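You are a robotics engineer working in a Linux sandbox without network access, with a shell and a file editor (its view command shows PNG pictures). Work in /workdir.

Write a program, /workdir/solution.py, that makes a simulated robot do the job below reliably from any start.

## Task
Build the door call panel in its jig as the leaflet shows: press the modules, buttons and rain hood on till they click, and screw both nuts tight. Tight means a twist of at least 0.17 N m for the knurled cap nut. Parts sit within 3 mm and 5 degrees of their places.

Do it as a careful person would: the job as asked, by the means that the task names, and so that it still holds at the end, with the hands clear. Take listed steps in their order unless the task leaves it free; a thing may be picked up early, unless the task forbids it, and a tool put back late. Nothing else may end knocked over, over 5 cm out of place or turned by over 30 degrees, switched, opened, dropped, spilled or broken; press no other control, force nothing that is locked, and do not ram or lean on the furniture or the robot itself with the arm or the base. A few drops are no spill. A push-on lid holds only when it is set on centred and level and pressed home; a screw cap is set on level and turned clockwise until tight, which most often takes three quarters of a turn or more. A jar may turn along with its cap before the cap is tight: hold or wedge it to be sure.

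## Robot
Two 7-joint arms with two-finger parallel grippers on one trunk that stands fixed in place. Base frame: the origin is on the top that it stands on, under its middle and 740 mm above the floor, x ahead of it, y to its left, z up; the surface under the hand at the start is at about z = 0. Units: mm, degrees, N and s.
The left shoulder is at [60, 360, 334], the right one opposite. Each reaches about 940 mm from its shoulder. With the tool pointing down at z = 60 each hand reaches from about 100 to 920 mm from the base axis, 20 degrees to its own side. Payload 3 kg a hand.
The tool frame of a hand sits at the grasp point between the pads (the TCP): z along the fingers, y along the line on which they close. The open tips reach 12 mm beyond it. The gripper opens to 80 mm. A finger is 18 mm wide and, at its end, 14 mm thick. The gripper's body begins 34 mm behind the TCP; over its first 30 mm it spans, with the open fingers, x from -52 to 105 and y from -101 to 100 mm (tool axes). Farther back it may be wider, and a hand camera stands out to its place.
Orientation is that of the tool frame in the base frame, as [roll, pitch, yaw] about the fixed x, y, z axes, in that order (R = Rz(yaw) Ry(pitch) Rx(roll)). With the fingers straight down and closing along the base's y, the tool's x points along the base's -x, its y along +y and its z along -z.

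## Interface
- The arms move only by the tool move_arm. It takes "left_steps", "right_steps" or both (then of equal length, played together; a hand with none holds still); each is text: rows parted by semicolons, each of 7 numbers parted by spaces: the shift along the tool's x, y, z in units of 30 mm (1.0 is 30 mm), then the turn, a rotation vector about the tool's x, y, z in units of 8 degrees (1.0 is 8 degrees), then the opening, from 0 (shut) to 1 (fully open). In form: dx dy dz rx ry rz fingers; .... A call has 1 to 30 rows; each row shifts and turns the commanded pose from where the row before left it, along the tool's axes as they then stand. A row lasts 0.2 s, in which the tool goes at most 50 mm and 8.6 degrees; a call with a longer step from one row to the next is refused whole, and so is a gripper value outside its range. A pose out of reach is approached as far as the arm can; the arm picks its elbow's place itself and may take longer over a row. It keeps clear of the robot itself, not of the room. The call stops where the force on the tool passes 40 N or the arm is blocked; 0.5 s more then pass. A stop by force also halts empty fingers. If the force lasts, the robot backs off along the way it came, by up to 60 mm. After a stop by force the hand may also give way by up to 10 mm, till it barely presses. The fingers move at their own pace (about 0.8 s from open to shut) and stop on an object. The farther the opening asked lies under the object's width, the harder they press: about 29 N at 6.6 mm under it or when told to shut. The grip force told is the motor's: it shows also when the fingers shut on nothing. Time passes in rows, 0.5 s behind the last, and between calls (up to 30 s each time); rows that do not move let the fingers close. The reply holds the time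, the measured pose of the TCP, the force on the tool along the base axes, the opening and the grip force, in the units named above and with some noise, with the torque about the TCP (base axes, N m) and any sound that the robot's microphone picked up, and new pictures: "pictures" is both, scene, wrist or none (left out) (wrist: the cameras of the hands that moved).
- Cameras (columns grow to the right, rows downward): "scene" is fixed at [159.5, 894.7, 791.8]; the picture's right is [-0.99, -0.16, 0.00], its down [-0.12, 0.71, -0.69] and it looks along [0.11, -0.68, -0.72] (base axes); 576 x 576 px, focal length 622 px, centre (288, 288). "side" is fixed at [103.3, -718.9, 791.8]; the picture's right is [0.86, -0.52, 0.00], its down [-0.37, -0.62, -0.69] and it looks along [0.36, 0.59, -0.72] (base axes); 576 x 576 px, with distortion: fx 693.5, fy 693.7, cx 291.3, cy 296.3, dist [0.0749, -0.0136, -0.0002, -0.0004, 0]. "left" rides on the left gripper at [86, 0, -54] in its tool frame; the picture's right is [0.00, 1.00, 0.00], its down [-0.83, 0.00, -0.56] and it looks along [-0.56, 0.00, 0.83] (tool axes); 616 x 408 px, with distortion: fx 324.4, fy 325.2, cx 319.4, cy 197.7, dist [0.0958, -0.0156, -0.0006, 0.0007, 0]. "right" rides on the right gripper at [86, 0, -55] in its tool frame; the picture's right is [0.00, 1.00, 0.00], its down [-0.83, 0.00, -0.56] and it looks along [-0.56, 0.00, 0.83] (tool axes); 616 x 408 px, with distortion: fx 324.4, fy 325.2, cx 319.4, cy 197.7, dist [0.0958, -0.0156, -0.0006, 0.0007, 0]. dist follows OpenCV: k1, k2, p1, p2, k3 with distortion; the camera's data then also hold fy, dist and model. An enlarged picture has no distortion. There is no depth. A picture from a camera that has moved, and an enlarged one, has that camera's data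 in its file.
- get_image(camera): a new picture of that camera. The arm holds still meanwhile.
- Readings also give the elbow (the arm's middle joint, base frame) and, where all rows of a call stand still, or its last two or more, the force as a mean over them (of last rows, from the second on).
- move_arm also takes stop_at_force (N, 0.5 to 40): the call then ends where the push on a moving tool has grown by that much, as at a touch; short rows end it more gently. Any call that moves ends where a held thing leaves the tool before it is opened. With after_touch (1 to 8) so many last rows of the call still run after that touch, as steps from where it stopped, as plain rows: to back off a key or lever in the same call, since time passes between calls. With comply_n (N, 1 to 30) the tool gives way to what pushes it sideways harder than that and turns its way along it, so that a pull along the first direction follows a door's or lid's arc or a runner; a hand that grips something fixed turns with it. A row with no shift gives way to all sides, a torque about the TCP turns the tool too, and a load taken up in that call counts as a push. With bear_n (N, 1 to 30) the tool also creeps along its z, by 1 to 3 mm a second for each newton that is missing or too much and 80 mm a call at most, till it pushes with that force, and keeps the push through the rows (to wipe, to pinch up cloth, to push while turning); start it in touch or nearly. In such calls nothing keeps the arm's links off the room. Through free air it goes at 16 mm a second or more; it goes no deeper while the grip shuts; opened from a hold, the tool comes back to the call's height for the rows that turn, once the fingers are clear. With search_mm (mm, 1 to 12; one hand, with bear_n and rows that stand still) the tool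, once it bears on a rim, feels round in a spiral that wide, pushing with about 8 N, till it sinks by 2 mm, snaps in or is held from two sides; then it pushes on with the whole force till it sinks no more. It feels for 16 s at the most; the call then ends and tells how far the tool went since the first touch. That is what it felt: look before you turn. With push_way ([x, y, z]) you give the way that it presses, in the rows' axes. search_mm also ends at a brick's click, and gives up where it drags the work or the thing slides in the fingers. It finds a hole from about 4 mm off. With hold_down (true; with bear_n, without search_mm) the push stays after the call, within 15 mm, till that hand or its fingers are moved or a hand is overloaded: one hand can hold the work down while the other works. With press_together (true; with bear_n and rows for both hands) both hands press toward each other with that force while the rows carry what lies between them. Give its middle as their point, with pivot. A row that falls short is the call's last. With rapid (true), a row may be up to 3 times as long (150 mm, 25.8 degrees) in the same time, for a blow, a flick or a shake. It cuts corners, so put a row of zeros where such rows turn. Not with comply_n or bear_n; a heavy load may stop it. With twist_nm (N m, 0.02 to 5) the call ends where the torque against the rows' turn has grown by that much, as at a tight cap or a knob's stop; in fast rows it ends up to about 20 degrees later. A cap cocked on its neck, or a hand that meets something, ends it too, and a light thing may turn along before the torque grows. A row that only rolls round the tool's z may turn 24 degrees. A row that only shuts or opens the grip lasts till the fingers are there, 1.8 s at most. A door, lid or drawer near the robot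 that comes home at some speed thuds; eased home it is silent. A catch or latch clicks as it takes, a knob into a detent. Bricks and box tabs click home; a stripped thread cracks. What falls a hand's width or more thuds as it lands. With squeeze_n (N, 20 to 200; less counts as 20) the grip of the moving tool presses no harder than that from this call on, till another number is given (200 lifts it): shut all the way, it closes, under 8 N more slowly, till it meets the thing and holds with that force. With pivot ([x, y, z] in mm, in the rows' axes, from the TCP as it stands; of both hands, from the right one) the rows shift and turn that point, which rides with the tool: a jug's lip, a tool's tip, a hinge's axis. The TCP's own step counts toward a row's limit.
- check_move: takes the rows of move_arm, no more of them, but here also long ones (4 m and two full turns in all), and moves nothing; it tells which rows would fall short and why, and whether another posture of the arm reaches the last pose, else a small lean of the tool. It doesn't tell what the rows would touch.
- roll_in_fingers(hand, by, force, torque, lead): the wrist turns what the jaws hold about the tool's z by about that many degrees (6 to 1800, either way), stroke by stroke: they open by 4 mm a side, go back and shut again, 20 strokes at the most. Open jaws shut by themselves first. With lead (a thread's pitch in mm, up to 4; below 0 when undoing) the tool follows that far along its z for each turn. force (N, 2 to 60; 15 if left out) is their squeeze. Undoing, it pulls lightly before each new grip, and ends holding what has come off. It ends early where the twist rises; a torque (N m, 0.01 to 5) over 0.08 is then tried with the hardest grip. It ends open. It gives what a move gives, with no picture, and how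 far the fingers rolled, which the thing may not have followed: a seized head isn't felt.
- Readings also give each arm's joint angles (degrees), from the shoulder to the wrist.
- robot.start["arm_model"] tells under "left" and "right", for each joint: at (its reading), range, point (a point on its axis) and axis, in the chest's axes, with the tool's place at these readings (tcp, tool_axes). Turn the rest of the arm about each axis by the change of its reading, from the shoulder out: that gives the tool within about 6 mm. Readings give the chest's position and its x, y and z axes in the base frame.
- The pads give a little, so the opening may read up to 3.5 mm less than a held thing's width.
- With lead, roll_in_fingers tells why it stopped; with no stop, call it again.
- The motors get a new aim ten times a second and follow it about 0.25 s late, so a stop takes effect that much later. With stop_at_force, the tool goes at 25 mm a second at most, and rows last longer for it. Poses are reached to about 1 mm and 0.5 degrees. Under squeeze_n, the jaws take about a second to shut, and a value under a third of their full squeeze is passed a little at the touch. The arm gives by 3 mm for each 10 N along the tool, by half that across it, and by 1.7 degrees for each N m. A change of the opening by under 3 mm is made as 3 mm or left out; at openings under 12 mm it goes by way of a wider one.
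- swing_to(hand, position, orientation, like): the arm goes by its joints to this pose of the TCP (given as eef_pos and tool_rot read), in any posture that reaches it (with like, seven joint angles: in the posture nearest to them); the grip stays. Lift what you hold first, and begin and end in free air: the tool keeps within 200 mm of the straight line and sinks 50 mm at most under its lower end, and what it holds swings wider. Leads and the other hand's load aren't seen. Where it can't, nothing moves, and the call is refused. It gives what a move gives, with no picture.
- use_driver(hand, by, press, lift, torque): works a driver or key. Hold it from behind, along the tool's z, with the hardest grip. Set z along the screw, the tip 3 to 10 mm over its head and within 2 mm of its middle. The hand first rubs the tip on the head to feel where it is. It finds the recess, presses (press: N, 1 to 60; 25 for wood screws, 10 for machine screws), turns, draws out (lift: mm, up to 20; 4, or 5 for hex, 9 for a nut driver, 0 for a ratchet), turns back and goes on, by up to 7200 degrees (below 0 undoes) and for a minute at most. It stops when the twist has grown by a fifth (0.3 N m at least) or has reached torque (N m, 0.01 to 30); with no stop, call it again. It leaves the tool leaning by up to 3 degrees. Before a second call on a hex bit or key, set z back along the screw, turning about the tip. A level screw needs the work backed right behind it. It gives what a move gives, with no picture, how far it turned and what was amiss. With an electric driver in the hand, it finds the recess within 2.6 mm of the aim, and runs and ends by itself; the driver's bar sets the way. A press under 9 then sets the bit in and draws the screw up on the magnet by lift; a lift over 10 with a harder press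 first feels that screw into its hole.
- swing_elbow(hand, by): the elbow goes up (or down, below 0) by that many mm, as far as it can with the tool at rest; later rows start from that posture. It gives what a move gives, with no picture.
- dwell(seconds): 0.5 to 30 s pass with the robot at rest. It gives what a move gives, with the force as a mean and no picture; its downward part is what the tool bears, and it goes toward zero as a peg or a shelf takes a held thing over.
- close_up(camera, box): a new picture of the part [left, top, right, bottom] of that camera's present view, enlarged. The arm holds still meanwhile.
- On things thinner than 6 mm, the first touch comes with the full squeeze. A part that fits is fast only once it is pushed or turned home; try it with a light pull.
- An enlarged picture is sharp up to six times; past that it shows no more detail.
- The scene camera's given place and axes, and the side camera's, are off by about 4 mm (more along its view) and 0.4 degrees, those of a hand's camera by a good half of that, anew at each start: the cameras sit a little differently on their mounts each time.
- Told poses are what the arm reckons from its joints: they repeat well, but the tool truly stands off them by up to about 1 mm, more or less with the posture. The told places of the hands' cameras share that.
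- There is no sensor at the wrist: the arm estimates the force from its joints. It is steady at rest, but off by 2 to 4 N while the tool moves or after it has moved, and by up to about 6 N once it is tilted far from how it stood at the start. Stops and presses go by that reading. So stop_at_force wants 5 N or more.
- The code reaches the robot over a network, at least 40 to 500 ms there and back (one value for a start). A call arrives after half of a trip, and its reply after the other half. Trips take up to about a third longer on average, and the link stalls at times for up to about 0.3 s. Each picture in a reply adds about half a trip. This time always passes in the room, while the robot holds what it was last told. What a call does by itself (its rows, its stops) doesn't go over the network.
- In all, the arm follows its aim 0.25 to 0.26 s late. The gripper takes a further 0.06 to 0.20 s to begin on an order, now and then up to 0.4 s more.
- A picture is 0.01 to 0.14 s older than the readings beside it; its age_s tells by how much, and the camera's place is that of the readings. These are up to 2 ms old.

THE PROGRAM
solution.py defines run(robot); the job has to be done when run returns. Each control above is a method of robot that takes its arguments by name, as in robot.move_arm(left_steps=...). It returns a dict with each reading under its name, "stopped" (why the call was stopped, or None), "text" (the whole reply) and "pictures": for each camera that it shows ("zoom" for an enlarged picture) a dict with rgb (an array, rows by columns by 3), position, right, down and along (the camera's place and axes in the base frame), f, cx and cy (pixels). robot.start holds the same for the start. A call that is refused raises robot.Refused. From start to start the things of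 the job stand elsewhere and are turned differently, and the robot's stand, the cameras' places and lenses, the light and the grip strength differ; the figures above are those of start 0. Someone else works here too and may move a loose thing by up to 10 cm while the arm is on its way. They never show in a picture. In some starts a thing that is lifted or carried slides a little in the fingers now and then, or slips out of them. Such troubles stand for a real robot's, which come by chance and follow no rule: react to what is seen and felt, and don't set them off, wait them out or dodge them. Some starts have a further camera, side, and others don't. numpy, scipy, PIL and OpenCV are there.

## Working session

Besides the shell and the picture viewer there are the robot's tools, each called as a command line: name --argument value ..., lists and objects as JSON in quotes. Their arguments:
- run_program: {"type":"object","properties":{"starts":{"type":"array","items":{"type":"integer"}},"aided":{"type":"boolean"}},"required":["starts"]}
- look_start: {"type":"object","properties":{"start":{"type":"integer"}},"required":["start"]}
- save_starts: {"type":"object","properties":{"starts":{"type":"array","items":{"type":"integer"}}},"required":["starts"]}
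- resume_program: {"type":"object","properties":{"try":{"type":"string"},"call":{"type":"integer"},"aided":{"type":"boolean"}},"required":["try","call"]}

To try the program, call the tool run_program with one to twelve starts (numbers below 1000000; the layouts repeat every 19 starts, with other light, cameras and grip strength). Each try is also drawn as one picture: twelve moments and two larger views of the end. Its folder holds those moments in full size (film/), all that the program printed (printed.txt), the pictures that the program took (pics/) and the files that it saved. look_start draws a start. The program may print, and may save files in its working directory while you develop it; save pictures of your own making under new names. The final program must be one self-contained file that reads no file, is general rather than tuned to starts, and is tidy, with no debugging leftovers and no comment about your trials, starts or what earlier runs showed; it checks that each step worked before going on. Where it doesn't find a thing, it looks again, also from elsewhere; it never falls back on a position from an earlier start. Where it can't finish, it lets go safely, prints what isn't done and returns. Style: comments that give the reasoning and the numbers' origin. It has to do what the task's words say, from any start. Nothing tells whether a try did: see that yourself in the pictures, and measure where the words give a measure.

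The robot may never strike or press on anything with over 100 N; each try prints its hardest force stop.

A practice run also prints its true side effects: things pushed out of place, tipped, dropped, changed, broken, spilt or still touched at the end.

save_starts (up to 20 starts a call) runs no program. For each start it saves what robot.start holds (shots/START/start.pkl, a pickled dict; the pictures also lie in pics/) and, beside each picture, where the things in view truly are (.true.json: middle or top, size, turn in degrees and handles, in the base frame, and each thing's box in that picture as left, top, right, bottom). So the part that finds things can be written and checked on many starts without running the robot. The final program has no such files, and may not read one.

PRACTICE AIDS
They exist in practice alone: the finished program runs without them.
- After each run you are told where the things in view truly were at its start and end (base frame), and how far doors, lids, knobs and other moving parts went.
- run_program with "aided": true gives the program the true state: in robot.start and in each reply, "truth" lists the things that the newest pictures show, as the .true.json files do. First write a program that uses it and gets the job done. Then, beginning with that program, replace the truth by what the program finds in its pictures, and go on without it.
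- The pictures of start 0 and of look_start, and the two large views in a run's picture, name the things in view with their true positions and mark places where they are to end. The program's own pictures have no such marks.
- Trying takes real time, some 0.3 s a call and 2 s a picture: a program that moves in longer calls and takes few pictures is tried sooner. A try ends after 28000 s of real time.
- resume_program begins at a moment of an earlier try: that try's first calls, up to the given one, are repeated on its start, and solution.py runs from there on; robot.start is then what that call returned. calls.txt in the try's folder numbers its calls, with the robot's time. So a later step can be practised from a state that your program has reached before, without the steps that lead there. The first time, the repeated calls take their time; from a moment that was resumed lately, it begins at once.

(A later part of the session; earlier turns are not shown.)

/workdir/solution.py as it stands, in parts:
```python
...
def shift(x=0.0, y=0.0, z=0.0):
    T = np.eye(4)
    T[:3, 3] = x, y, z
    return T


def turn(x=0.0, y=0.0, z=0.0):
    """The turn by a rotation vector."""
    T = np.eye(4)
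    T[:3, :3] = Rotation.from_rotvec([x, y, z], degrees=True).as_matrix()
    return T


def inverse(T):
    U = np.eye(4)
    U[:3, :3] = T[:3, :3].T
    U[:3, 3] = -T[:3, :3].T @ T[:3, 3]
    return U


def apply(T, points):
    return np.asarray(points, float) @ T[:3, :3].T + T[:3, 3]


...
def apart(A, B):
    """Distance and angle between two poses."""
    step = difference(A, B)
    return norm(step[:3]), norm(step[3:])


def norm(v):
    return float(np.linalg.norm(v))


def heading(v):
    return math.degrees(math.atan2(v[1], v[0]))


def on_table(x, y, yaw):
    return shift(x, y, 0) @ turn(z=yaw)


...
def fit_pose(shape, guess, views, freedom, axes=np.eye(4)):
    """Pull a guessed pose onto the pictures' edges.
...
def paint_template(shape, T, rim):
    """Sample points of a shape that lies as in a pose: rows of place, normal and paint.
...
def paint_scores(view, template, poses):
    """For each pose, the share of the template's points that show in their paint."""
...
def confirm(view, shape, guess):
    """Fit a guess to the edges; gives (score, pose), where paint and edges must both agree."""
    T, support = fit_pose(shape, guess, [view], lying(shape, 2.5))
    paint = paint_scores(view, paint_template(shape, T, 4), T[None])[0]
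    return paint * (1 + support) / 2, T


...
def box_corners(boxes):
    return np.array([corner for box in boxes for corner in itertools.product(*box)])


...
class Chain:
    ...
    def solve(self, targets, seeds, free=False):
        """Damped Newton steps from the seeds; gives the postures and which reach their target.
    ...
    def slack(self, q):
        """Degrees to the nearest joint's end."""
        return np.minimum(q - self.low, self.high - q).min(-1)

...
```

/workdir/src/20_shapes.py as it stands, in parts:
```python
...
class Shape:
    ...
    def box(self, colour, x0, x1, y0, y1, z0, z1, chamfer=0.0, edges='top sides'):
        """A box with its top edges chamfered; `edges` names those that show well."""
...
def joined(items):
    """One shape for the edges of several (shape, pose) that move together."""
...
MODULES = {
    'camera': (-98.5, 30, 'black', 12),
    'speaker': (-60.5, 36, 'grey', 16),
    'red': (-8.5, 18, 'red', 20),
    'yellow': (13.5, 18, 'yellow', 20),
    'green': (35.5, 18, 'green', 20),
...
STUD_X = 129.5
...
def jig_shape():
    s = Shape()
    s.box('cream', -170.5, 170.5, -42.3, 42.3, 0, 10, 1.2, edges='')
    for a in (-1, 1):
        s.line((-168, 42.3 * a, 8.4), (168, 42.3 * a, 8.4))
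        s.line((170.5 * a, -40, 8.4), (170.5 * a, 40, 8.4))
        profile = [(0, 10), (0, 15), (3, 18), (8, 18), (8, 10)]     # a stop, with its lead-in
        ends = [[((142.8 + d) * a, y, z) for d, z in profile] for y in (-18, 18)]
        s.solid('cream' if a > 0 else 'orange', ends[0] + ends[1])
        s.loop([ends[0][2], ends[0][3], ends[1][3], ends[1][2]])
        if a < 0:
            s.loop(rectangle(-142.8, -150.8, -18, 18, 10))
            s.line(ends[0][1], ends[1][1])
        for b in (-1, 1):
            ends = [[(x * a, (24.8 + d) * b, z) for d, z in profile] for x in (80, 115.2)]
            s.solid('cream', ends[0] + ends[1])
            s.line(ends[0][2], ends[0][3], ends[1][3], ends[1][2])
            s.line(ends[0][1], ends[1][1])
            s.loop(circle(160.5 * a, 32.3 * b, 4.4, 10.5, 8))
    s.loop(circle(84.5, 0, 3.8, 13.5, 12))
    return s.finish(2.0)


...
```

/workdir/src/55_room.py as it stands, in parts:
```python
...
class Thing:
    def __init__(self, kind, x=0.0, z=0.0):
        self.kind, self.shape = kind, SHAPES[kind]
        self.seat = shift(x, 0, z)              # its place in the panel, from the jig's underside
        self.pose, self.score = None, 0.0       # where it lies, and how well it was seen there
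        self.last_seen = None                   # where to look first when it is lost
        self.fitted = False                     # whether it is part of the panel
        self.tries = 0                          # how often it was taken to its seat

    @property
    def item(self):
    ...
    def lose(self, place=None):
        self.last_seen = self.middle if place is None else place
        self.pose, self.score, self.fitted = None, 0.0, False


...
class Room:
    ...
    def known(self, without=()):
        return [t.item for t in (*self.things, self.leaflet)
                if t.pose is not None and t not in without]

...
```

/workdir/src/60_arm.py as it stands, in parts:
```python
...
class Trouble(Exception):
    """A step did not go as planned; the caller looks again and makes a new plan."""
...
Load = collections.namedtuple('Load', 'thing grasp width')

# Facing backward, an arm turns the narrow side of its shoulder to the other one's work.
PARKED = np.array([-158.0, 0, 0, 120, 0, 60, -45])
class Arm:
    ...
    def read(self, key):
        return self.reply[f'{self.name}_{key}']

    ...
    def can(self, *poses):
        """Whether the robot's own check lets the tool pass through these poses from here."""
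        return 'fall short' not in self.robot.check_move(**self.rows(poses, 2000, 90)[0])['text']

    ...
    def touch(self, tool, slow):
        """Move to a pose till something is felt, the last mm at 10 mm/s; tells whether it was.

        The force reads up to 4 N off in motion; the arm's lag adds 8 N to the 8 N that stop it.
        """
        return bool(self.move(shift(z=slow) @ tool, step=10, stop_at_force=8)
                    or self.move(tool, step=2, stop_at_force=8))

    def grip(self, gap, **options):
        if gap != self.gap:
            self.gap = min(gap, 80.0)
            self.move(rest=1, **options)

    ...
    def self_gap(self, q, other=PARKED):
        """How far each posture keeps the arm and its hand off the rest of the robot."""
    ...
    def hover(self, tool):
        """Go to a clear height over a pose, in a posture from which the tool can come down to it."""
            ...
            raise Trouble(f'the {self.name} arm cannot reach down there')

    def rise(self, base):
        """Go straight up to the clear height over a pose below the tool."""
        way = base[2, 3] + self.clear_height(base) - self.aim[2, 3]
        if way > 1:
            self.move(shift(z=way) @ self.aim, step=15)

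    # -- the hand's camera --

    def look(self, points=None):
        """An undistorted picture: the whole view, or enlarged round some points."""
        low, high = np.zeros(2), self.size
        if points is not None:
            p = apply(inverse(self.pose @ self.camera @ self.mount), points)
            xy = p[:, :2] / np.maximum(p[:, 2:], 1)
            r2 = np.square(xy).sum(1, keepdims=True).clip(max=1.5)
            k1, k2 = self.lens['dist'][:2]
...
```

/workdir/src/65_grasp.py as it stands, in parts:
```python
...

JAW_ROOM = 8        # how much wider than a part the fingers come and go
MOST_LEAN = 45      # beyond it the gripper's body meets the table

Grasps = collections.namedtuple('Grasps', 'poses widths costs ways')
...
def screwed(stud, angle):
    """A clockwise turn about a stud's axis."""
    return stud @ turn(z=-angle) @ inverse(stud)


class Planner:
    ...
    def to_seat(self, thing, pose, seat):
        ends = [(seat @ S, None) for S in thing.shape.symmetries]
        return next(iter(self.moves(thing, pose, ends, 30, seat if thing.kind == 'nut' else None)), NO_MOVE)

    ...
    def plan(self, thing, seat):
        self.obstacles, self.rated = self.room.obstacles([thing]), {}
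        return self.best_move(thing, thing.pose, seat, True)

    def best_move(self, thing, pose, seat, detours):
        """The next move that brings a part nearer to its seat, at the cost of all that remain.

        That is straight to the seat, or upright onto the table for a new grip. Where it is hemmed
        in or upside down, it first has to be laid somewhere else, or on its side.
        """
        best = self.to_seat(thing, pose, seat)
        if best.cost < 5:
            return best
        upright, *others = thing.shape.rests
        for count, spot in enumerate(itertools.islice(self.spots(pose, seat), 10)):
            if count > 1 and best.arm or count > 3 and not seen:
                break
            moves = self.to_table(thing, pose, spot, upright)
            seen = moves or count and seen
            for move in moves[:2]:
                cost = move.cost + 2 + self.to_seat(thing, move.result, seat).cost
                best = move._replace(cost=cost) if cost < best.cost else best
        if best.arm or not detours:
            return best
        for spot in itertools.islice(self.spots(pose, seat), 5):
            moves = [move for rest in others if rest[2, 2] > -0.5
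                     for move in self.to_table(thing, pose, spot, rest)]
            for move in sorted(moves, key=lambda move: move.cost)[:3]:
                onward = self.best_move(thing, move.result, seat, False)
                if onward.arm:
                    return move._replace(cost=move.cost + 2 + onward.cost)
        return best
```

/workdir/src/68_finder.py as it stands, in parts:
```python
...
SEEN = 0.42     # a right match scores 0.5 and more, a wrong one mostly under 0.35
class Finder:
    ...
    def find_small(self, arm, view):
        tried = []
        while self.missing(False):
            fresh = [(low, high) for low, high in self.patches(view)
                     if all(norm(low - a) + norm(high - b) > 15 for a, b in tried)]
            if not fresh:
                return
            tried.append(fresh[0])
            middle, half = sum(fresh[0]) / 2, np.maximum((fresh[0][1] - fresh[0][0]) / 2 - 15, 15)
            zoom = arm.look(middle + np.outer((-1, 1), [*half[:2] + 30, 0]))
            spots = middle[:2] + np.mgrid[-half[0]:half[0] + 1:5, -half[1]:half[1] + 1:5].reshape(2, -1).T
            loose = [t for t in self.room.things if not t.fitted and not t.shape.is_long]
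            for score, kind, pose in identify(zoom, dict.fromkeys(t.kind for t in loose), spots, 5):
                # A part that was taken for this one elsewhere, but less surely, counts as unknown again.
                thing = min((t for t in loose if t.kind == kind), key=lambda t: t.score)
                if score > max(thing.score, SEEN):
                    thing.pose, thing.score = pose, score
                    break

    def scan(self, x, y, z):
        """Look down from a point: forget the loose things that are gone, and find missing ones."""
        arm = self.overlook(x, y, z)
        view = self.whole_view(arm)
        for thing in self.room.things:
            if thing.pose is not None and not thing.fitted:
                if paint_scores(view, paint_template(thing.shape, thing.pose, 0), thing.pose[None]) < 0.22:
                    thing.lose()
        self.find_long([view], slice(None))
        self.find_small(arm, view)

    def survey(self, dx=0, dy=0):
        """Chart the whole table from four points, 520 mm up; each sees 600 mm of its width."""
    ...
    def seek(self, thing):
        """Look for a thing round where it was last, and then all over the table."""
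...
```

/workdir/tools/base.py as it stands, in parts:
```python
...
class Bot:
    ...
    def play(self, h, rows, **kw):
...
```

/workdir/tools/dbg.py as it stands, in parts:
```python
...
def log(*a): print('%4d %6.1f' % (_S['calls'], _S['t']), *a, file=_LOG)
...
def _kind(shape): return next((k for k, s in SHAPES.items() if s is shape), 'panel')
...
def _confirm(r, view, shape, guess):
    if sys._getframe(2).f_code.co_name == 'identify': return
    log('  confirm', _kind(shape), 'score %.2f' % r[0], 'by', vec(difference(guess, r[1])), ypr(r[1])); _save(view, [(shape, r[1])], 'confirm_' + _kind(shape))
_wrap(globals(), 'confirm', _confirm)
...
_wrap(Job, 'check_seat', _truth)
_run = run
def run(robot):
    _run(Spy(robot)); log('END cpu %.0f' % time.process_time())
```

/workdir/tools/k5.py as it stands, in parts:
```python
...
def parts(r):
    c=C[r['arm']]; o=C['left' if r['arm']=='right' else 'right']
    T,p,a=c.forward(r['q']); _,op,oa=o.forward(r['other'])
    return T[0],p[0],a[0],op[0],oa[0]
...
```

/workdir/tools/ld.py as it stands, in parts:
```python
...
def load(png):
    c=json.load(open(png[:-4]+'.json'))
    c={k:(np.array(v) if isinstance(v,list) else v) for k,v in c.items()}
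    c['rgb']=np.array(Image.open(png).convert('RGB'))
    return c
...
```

```bash
cd /workdir; python3 - <<'EOF'
import re
p='src/20_shapes.py'; s=open(p).read()
s=s.replace("s.box('cream', -170.5, 170.5, -42.3, 42.3, 0, 10, 1.2, edges='')","s.box('cream', -170.5, 170.5, -42.3, 42.3, 0, 10, 1.6, edges='')")
open(p,'w').write(s)
p='src/55_room.py'; s=open(p).read()
s=s.replace("""        self.fitted = False                     # whether it is part of the panel
""","""        self.seated = False                     # whether it lies on its seat, loose or not
        self.fitted = False                     # whether it is part of the panel
""")
s=s.replace("self.pose, self.score, self.fitted = None, 0.0, False","self.pose, self.score, self.seated = None, 0.0, False")
open(p,'w').write(s)
p='src/65_grasp.py'; s=open(p).read()
s=s.replace("""        ends = [(seat @ S, None) for S in thing.shape.symmetries]
""","""        ends = [(pose, None)] if thing.seated else [(seat @ S, None) for S in thing.shape.symmetries]
""")
s=s.replace("""        if best.cost < 5:
            return best""","""        if best.cost < 5 or thing.seated:
            return best""")
open(p,'w').write(s)
p='src/68_finder.py'; s=open(p).read()
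s=s.replace("if not t.fitted and not t.shape.is_long","if not t.seated and not t.shape.is_long").replace("if thing.pose is not None and not thing.fitted:","if thing.pose is not None and not thing.seated:")
open(p,'w').write(s)
EOF
cat > src/70_job.py <<'EOF'


# ---------------------------------------------------------------------------------------------
# The job
# ---------------------------------------------------------------------------------------------

# The leaflet's steps: each part, its place along the panel and its height over the table.
STEPS = [('backplate', 0, 10), ('board', 0, 20),
         *[(kind, x, 21.6) for kind, (x, *_) in MODULES.items()],
         ('fascia', 0, 26), ('nut', -STUD_X, 45.5), ('nut', STUD_X, 45.5), ('hood', -117.5, 36.5)]
CLICKING = (*MODULES, 'hood')
SQUEEZE = 40        # N; enough to press a part home, and a nut slips in it before its thread suffers
THREAD = 6.5        # mm that a nut goes down its stud, at 1 mm a turn


class Job:
    def __init__(self, robot):
        self.jig, self.parts = Thing('jig'), [Thing(*step) for step in STEPS]
        self.room = Room([self.jig, *self.parts])
        self.arms = left, right = [Arm(robot, name, self.room) for name in ('left', 'right')]
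        left.other, right.other = right, left
        self.finder, self.planner = Finder(self.room, self.arms), Planner(self.room, self.arms)
        self.origin = None      # where the part in the hand was picked up

    # -- the panel --

    @property
    def built(self):
        """The parts that are on so far; they shift together within the jig's play."""
        return [part for part in self.parts if part.fitted] or [self.jig]

    def seat(self, part):
        base = self.built[0]
        return base.pose @ inverse(base.seat) @ part.seat

    def view_seat(self, arm, part):
        """Take a picture round a part's seat, and measure in it where the panel stands."""
        corners = box_corners(part.shape.bounds + [[[-45, 45], [-15, 15], [0, 0]]])
        view = arm.look(apply(self.seat(part), corners))
        built, base = self.built, self.built[0]
        places = [inverse(base.pose) @ thing.pose for thing in built]
        panel = joined([(thing.shape, T) for thing, T in zip(built, places)])
        level = on_table(*base.pose[:2, 3], heading(base.pose[:3, 0])) @ base.seat
        error = 4 if base is self.jig else 1.2      # the jig has been seen from afar only
        pose, support = fit_pose(panel, level, [view], [error, error, 0.7, 0.05, 0.05, error / 4])
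        if support < 0.3:
            raise Trouble('the panel does not look as it should')
        for thing, T in zip(built, places):
            thing.pose = pose @ T

    def check_seat(self, arm, part):
        """Measure a part that was just let go on its seat."""
        shape, target = part.shape, part.pose
        view = arm.look(apply(target, box_corners(shape.bounds + (-12, 12))))
        view.blockers += [thing.item for thing in self.built]
        tilt = 120 / shape.size.max()
        pose, support = fit_pose(shape, target, [view], [1, 1, 1, tilt, tilt, tilt])
        miss = np.linalg.norm(apply(pose, shape.corners) - apply(target, shape.corners), axis=1)
        if support < 0.3 or miss.max() > 3:
            part.seated = False
            raise Trouble(f'the {part.kind} does not sit on its seat')
        if part is self.parts[0]:
            part.pose = pose

    # -- carrying --

    def approach(self, arm, tool):
        self.planner.at = arm, tool
        arm.hover(tool)

    def take(self, part, move):
        """Look at a part from close by, and shut the fingers on it."""
        arm, shape = move.arm, part.shape
        arm.grip(move.width + JAW_ROOM)
        self.approach(arm, part.pose @ move.grasp)
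        view = arm.look(apply(part.pose, box_corners(shape.bounds + (-12, 12))))
        view.blockers += self.room.known([part])
        score, pose = confirm(view, shape, part.pose)
        if score < 0.3:
            raise Trouble(f'the {part.kind} is not where it was')
        part.pose, tool = pose, pose @ move.grasp
        arm.move(shift(z=arm.aim[2, 3] - tool[2, 3]) @ tool)
        if arm.touch(tool, 12) and arm.aim[2, 3] > tool[2, 3] + 2:
            raise Trouble(f'the hand met something over the {part.kind}')
        arm.grip(0, squeeze_n=SQUEEZE)
        if not -3.5 < arm.read('opening') - move.width < 1.5:
            raise Trouble(f'the fingers did not close on the {part.kind} as planned')

    def pick(self, part, move):
        self.take(part, move)
        arm, self.origin = move.arm, part.pose
        arm.load = Load(part, inverse(part.pose) @ arm.aim, move.width)
        part.lose()
        arm.rise(arm.aim)

    def view_load(self, arm):
        """Measure how the part sits in the fingers: the pads leave it free in their own plane."""
        part, grasp, _ = arm.load
        corners = apply(arm.pose @ inverse(grasp), box_corners(part.shape.bounds + (-8, 8)))
        view = arm.look(corners)
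        pose, support = fit_pose(part.shape, view.tool @ inverse(grasp), [view],
                                 [2, 0.3, 2, 0.7, 3, 0.7], view.tool)
        if support < 0.3:
            raise Trouble(f'the {part.kind} does not show in the fingers as it should')
        arm.load = arm.load._replace(grasp=inverse(pose) @ view.tool)

    def lower(self, arm, target):
        """Lower the load to a pose till it touches; gives how far over that it stopped."""
        self.view_load(arm)
        tool = target @ arm.load.grasp
        arm.move(shift(z=max(arm.aim[2, 3] - tool[2, 3], 40)) @ tool)
        arm.touch(shift(z=-6) @ tool, 36)
        return arm.pose[2, 3] - tool[2, 3]

    def lay_down(self, arm, target, result):
        self.approach(arm, target @ arm.load.grasp)
        if self.lower(arm, target) > 4:
            raise Trouble('something lies in the way on the table')
        part = arm.load.thing
        part.pose, part.score = result, SEEN
        arm.let_go()

    # -- fitting --

    def insert(self, arm, target):
        """Bring the load down onto its seat. On a rim it would stop 4 mm and more too high."""
        part = arm.load.thing
        allowed = THREAD + 3 if part.kind == 'nut' else 2.8
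        for attempt in range(3):
            height = self.lower(arm, target)
            if height > allowed and attempt:
                arm.move(rest=4, bear_n=8, search_mm=3, push_way=list(-arm.aim[2, :3]))
                height = (arm.pose @ inverse(arm.load.grasp))[2, 3] - target[2, 3]
            if height <= allowed:
                part.pose, part.score, part.seated, arm.load = target, 1.0, True, None
                return
            arm.rise(target @ arm.load.grasp)
            if part.kind == 'camera' and part.tries < 3:
                break
        if part.kind == 'camera':
            # Its top is square but its socket is oblong, so it may be a quarter turn off.
            arm.load = arm.load._replace(grasp=turn(z=-90) @ arm.load.grasp)
            self.origin = self.origin @ turn(z=90)
        raise Trouble(f'the {part.kind} does not go onto its seat')

    def press(self, arm):
        """Press a push fit till it clicks. It takes up to 25 N; the arm gives 9 mm under 30 N."""
        arm.move(shift(z=-16) @ arm.aim, step=1.5, stop_at_force=30)
        return 'snap' in arm.sounds

    def free_turn(self, arm, stud, way):
        """The poses through which the hand can turn about a stud, clockwise or back."""
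        q, poses = arm.joints, []
        for angle in range(10, 170, 10):
            tool = screwed(stud, way * angle) @ arm.aim
            q, reached = arm.chain.solve(tool[None], q, free=True)
            if not reached[0] or arm.chain.slack(q)[0] < 4 or arm.self_gap(q)[0] < 0:
                break
            poses.append(tool)
        while poses and not arm.can(*poses):
            poses = poses[:-2]
        return poses

    def screw(self, arm, nut, move):
        """Turn a nut down stroke by stroke, till it has stopped the hand twice running."""
        stud, stops = nut.pose, 0
        for _ in range(60):
            start, poses = arm.aim, self.free_turn(arm, stud, 1)
            # A millimetre too deep gives the 3 N that make the thread catch.
            poses = [shift(z=-1 - i / 36) @ T for i, T in enumerate(poses)]
            stopped = arm.move(*poses, twist_nm=0.35)
            nut.turns += apart(start, arm.pose)[1] / 360
            stops = stops + 1 if stopped and nut.turns > THREAD - 1.5 else 0
            if stops == 2 or nut.turns > THREAD + 3:
                break
            arm.grip(move.width + JAW_ROOM)
            # The next grip is the planned one, centred on the nut where it now stands.
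            yaw = heading(arm.aim[:3, 1]) - heading((stud @ move.grasp)[:3, 1])
            arm.move(stud @ shift(z=max(THREAD - 0.5 - nut.turns, 0)) @ turn(z=yaw) @ move.grasp)
            arm.move(*self.free_turn(arm, stud, -1))
            arm.grip(0, squeeze_n=SQUEEZE)
            if abs(arm.read('opening') - move.width) > 3:
                nut.seated = False
                break
        return stops == 2

    def fit(self, part, move):
        """Take a part to its seat, unless it lies there already, and fix it there."""
        arm = move.arm
        arm.sounds = ''
        if part.seated:
            self.take(part, move)
        else:
            # The arm's errors change with its posture, so the seat is measured in the one that counts.
            symmetry = inverse(self.seat(part)) @ move.target
            arm.grip(move.width + JAW_ROOM)
            self.approach(arm, move.target @ move.grasp)
            self.view_seat(arm, part)
            target = self.seat(part) @ symmetry
            self.pick(part, move)
            self.approach(arm, target @ arm.load.grasp)
            part.tries, part.turns = part.tries + 1, 0.0
            self.insert(arm, target)
        if part.kind == 'nut':
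            fixed = self.screw(arm, part, move)
        else:
            fixed = part.kind not in CLICKING or self.press(arm)
        arm.let_go()
        self.check_seat(arm, part)
        if not fixed:
            raise Trouble(f'the {part.kind} is not fast yet')
        part.fitted = True

    # -- the whole --

    def recover(self, part):
        """Put back what is held, and lift the hands clear."""
        self.planner.failures.append(self.planner.at)
        for arm in self.arms:
            if arm.load:
                with contextlib.suppress(Trouble):
                    arm.rise(arm.aim)
                    self.lay_down(arm, self.origin, self.origin)
                    return
            if arm.load:
                with contextlib.suppress(Trouble):
                    arm.touch(shift(z=-arm.aim[2, 3]) @ arm.aim, 0)
                part.lose(arm.aim[:3, 3])
            if arm.aim[2, 3] < 90:
                arm.let_go()
        if part.pose is not None and not part.seated:
            part.lose()

    def advance(self, part):
        """Make one move with a part: to its seat, or to a spot for a new grip."""
        move = self.planner.plan(part, self.seat(part))
        if move.arm is None:
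            raise Trouble(f'no way is found to move the {part.kind}')
        if move.result is None:
            self.fit(part, move)
        else:
            self.pick(part, move)
            self.lay_down(move.arm, move.target, move.result)

    def work(self):
        for arm in self.arms:
            # The leaflet stands 265 mm high, from x = 500 on.
            up = shift(z=420 - arm.aim[2, 3]) @ arm.aim
            arm.move(shift(z=np.clip(350 - arm.aim[2, 3], 0, 100)) @ arm.aim,
                     shift(x=min(0, 520 - up[0, 3])) @ up)
        self.finder.survey()
        if self.jig.pose is None and not self.finder.seek(self.jig):
            raise Trouble('the jig is not found')
        self.jig.seated = True
        for part in self.parts:
            for _ in range(5):
                if part.pose is None and not self.finder.seek(part):
                    raise Trouble(f'the {part.kind} is not found')
                try:
                    self.advance(part)
                except Trouble as trouble:
                    print(f'Trying again: {trouble}.')
                    self.recover(part)
                if part.fitted:
                    break
            else:
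                raise Trouble(f'the {part.kind} could not be fitted')


def run(robot):
    job = Job(robot)
    try:
        job.work()
    except Trouble as trouble:
        print(f'Giving up: {trouble}.')
    left = [part.kind for part in job.parts if not part.fitted]
    print(f'Not done: {", ".join(left)}.' if left else 'The panel is built.')
EOF
python3 - <<'EOF'
p='/workdir/src/55_room.py'; s=open(p).read()
s=s.replace("""        self.tries = 0                          # how often it was taken to its seat
""","""        self.tries = 0                          # how often it was taken to its seat
        self.turns = 0.0                        # how far it was screwed on
""")
open(p,'w').write(s)
p='/workdir/src/60_arm.py'; s=open(p).read()
s=s.replace("""    # -- the hand's camera --
""","""    def let_go(self):
        \"\"\"Open the fingers a little, and lift them clear.\"\"\"
        self.load = None
        if self.gap == 0:
            self.grip(self.read('opening') + JAW_ROOM + 0.5)
        self.rise(self.aim)

    # -- the hand's camera --
""")
s=s.replace("""# Facing backward,""","""JAW_ROOM = 8        # how much wider than a part the fingers come and go

# Facing backward,""")
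open(p,'w').write(s)
p='/workdir/src/65_grasp.py'; s=open(p).read()
s=s.replace("JAW_ROOM = 8        # how much wider than a part the fingers come and go\n","")
open(p,'w').write(s)
p='/workdir/tools/dbg.py'; s=open(p).read()
s=s.replace("""    log('  confirm', _kind(shape), 'score %.2f' % r[0],""","""    log('  confirm', _kind(shape), 'score %.2f paint %.2f' % (r[0], paint_scores(view, paint_template(shape, r[1], 4), r[1][None])[0]),""")
s=s.replace("""_run = run
def run(robot):
""","""_run = run
_print = print
def print(*a, **k):
    if k or not str(a[0]).startswith('Trying'): _print(*a, **k)
def run(robot):
""")
open(p,'w').write(s)
EOF
tools/mk2.sh tools/dbg.py; python3 -c "import solution"; python3 -m pyflakes solution.py 2>/dev/null | head
```

```text
(no output)
```

run_program --starts '[18,1007,1,4]' --aided true

```text
start 18: the program ran to its end; ended at 884 s after 532 calls; force stops 0; side effects: none; picture: runs/028_start18/film.png
truly, at the start (base frame, mm): panel backplate middle [345.0, 41.0, 21.0], turned -96.0 degrees; long bus board middle [322.0, 329.0, 9.0], turned -51.0 degrees; panel fascia middle [456.0, 91.0, 10.0], turned -89.0 degrees; camera module middle [460.0, -260.0, 13.0], turned 108.0 degrees; speaker module middle [363.0, -207.0, 13.0], turned 60.0 degrees; red flat button middle [487.0, -194.0, 9.0], turned -22.0 degrees; yellow flat button middle [432.0, -330.0, 9.0], turned 47.0 degrees; green flat button middle [173.0, -79.0, 9.0], turned 138.0 degrees; blue flat button middle [431.0, -190.0, 9.0], turned 97.0 degrees; reader module middle [489.0, -110.0, 13.0], turned 141.0 degrees; knurled cap nut middle [279.0, -226.0, 7.0], turned -1.0 degrees; knurled cap nut middle [359.0, -431.0, 7.0], turned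 85.0 degrees; rain hood middle [70.0, -211.0, 17.0], turned 42.0 degrees; leaflet middle [666.0, 24.0, 133.0], turned -93.0 degrees; sealed screw tub middle [696.0, -450.0, 32.0], turned -86.0 degrees
truly, at the end (base frame, mm): panel backplate middle [257.0, 51.0, 31.0], turned -90.0 degrees; long bus board middle [257.0, 51.0, 29.0], turned -90.0 degrees; panel fascia middle [456.0, 91.0, 10.0], turned -89.0 degrees; camera module middle [257.0, 149.0, 35.0], turned 90.0 degrees; speaker module middle [257.0, 111.0, 35.0], turned 90.0 degrees; red flat button middle [257.0, 59.0, 35.0], turned -89.0 degrees; yellow flat button middle [257.0, 37.0, 35.0], turned -90.0 degrees; green flat button middle [176.0, -82.0, 9.0], turned 139.0 degrees; blue flat button middle [431.0, -190.0, 9.0], turned 97.0 degrees; reader module middle [489.0, -110.0, 13.0], turned 141.0 degrees; knurled cap nut middle [279.0, -226.0, 7.0], turned -1.0 degrees; knurled cap nut middle [359.0, -431.0, 7.0], turned 85.0 degrees; rain hood middle [70.0, -211.0, 17.0], turned 42.0 degrees
Giving up: the green could not be fitted.
Not done: green, blue, reader, fascia, nut, nut, hood.

start 1007: the program ran to its end; ended at 472 s after 293 calls; force stops 0; side effects: none; picture: runs/028_start1007/film.png
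truly, at the start (base frame, mm): panel backplate middle [335.0, 101.0, 21.0], turned -94.0 degrees; long bus board middle [348.0, 469.0, 9.0], turned 87.0 degrees; panel fascia middle [432.0, 94.0, 10.0], turned -81.0 degrees; camera module middle [631.0, -230.0, 13.0], turned 68.0 degrees; speaker module middle [367.0, -191.0, 13.0], turned 137.0 degrees; red flat button middle [372.0, -246.0, 9.0], turned -1.0 degrees; yellow flat button middle [458.0, -270.0, 9.0], turned -118.0 degrees; green flat button middle [318.0, -113.0, 9.0], turned 31.0 degrees; blue flat button middle [188.0, 102.0, 9.0], turned 135.0 degrees; reader module middle [181.0, -202.0, 13.0], turned -134.0 degrees; knurled cap nut middle [455.0, -219.0, 7.0], turned 49.0 degrees; knurled cap nut middle [457.0, -159.0, 7.0], turned -128.0 degrees; rain hood middle [302.0, -286.0, 17.0], turned -149.0 degrees; leaflet middle [629.0, 195.0, 133.0], turned -96.0 degrees; wire reel middle [686.0, -510.0, 24.0], turned -83.0 degrees; sealed screw tub middle [696.0, -400.0, 32.0], turned -86.0 degrees
truly, at the end (base frame, mm): panel backplate middle [256.0, 101.0, 31.0], turned -90.0 degrees; long bus board middle [256.0, 101.0, 29.0], turned -90.0 degrees; panel fascia middle [432.0, 94.0, 10.0], turned -81.0 degrees; camera module middle [631.0, -230.0, 13.0], turned 68.0 degrees; speaker module middle [367.0, -191.0, 13.0], turned 137.0 degrees; red flat button middle [372.0, -246.0, 9.0], turned -1.0 degrees; yellow flat button middle [458.0, -270.0, 9.0], turned -118.0 degrees; green flat button middle [318.0, -113.0, 9.0], turned 31.0 degrees; blue flat button middle [188.0, 102.0, 9.0], turned 135.0 degrees; reader module middle [181.0, -202.0, 13.0], turned -134.0 degrees; knurled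 cap nut middle [455.0, -219.0, 7.0], turned 49.0 degrees; knurled cap nut middle [457.0, -159.0, 7.0], turned -128.0 degrees; rain hood middle [302.0, -286.0, 17.0], turned -149.0 degrees
Giving up: the board is not found.
Not done: board, camera, speaker, red, yellow, green, blue, reader, fascia, nut, nut, hood.

start 1: the program ran to its end; ended at 548 s after 300 calls; force stops 1, the hardest at 72 N; side effects: none; picture: runs/028_start1/film.png
truly, at the start (base frame, mm): panel backplate middle [339.0, 197.0, 21.0], turned -95.0 degrees; long bus board middle [246.0, 518.0, 9.0], turned -19.0 degrees; panel fascia middle [460.0, 156.0, 10.0], turned 97.0 degrees; camera module middle [120.0, -23.0, 13.0], turned 123.0 degrees; speaker module middle [339.0, -88.0, 13.0], turned 51.0 degrees; red flat button middle [372.0, -188.0, 9.0], turned -35.0 degrees; yellow flat button middle [92.0, -154.0, 9.0], turned -126.0 degrees; green flat button middle [485.0, -287.0, 9.0], turned -26.0 degrees; blue flat button middle [305.0, -252.0, 9.0], turned -57.0 degrees; reader module middle [238.0, -162.0, 13.0], turned -54.0 degrees; knurled cap nut middle [238.0, -37.0, 7.0], turned 98.0 degrees; knurled cap nut middle [280.0, -95.0, 7.0], turned 159.0 degrees; rain hood middle [455.0, -220.0, 17.0], turned 174.0 degrees; leaflet middle [642.0, 131.0, 133.0], turned -98.0 degrees; sealed screw tub middle [696.0, -350.0, 32.0], turned -86.0 degrees; wire reel middle [686.0, -460.0, 24.0], turned -83.0 degrees
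truly, at the end (base frame, mm): panel backplate middle [256.0, 150.0, 31.0], turned -90.0 degrees; long bus board middle [256.0, 150.0, 29.0], turned -90.0 degrees; panel fascia middle [460.0, 156.0, 10.0], turned 97.0 degrees; camera module middle [248.0, 248.0, 39.0], turned -1.0 degrees; speaker module middle [339.0, -88.0, 13.0], turned 51.0 degrees; red flat button middle [372.0, -188.0, 9.0], turned -35.0 degrees; yellow flat button middle [92.0, -154.0, 9.0], turned -126.0 degrees; green flat button middle [485.0, -287.0, 9.0], turned -26.0 degrees; blue flat button middle [305.0, -252.0, 9.0], turned -57.0 degrees; reader module middle [238.0, -162.0, 13.0], turned -54.0 degrees; knurled cap nut middle [238.0, -37.0, 7.0], turned 98.0 degrees; knurled cap nut middle [280.0, -95.0, 7.0], turned 159.0 degrees; rain hood middle [455.0, -220.0, 17.0], turned 174.0 degrees; leaflet middle [642.0, 131.0, 133.0], turned -98.0 degrees
Giving up: the camera could not be fitted.
Not done: camera, speaker, red, yellow, green, blue, reader, fascia, nut, nut, hood.

start 4: the program ran to its end; ended at 593 s after 364 calls; force stops 0; side effects: none; picture: runs/028_start4/film.png
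truly, at the start (base frame, mm): panel backplate middle [356.0, 270.0, 21.0], turned -88.0 degrees; long bus board middle [169.0, 540.0, 9.0], turned -116.0 degrees; panel fascia middle [435.0, 274.0, 10.0], turned -88.0 degrees; camera module middle [513.0, -26.0, 13.0], turned 7.0 degrees; speaker module middle [205.0, -93.0, 13.0], turned -92.0 degrees; red flat button middle [155.0, 136.0, 9.0], turned -134.0 degrees; yellow flat button middle [440.0, -92.0, 9.0], turned 39.0 degrees; green flat button middle [517.0, 101.0, 9.0], turned 161.0 degrees; blue flat button middle [142.0, 36.0, 9.0], turned 104.0 degrees; reader module middle [407.0, 65.0, 13.0], turned -173.0 degrees; knurled cap nut middle [38.0, -77.0, 7.0], turned 85.0 degrees; knurled cap nut middle [373.0, 8.0, 7.0], turned 46.0 degrees; rain hood middle [415.0, -176.0, 17.0], turned 96.0 degrees; leaflet middle [643.0, 365.0, 133.0], turned -97.0 degrees; sealed screw tub middle [696.0, -250.0, 32.0], turned -86.0 degrees; wire reel middle [686.0, -360.0, 24.0], turned -83.0 degrees
truly, at the end (base frame, mm): panel backplate middle [256.0, 250.0, 31.0], turned -90.0 degrees; long bus board middle [256.0, 251.0, 29.0], turned -90.0 degrees; panel fascia middle [435.0, 274.0, 10.0], turned -88.0 degrees; camera module middle [513.0, -26.0, 13.0], turned 7.0 degrees; speaker module middle [205.0, -93.0, 13.0], turned -92.0 degrees; red flat button middle [155.0, 136.0, 9.0], turned -134.0 degrees; yellow flat button middle [440.0, -92.0, 9.0], turned 39.0 degrees; green flat button middle [517.0, 101.0, 9.0], turned 161.0 degrees; blue flat button middle [142.0, 36.0, 9.0], turned 104.0 degrees; reader module middle [407.0, 65.0, 13.0], turned -173.0 degrees; knurled cap nut middle [38.0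, -77.0, 7.0], turned 85.0 degrees; knurled cap nut middle [373.0, 8.0, 7.0], turned 46.0 degrees; rain hood middle [415.0, -176.0, 17.0], turned 96.0 degrees; leaflet middle [643.0, 365.0, 133.0], turned -97.0 degrees
Giving up: the board is not found.
Not done: board, camera, speaker, red, yellow, green, blue, reader, fascia, nut, nut, hood.
```

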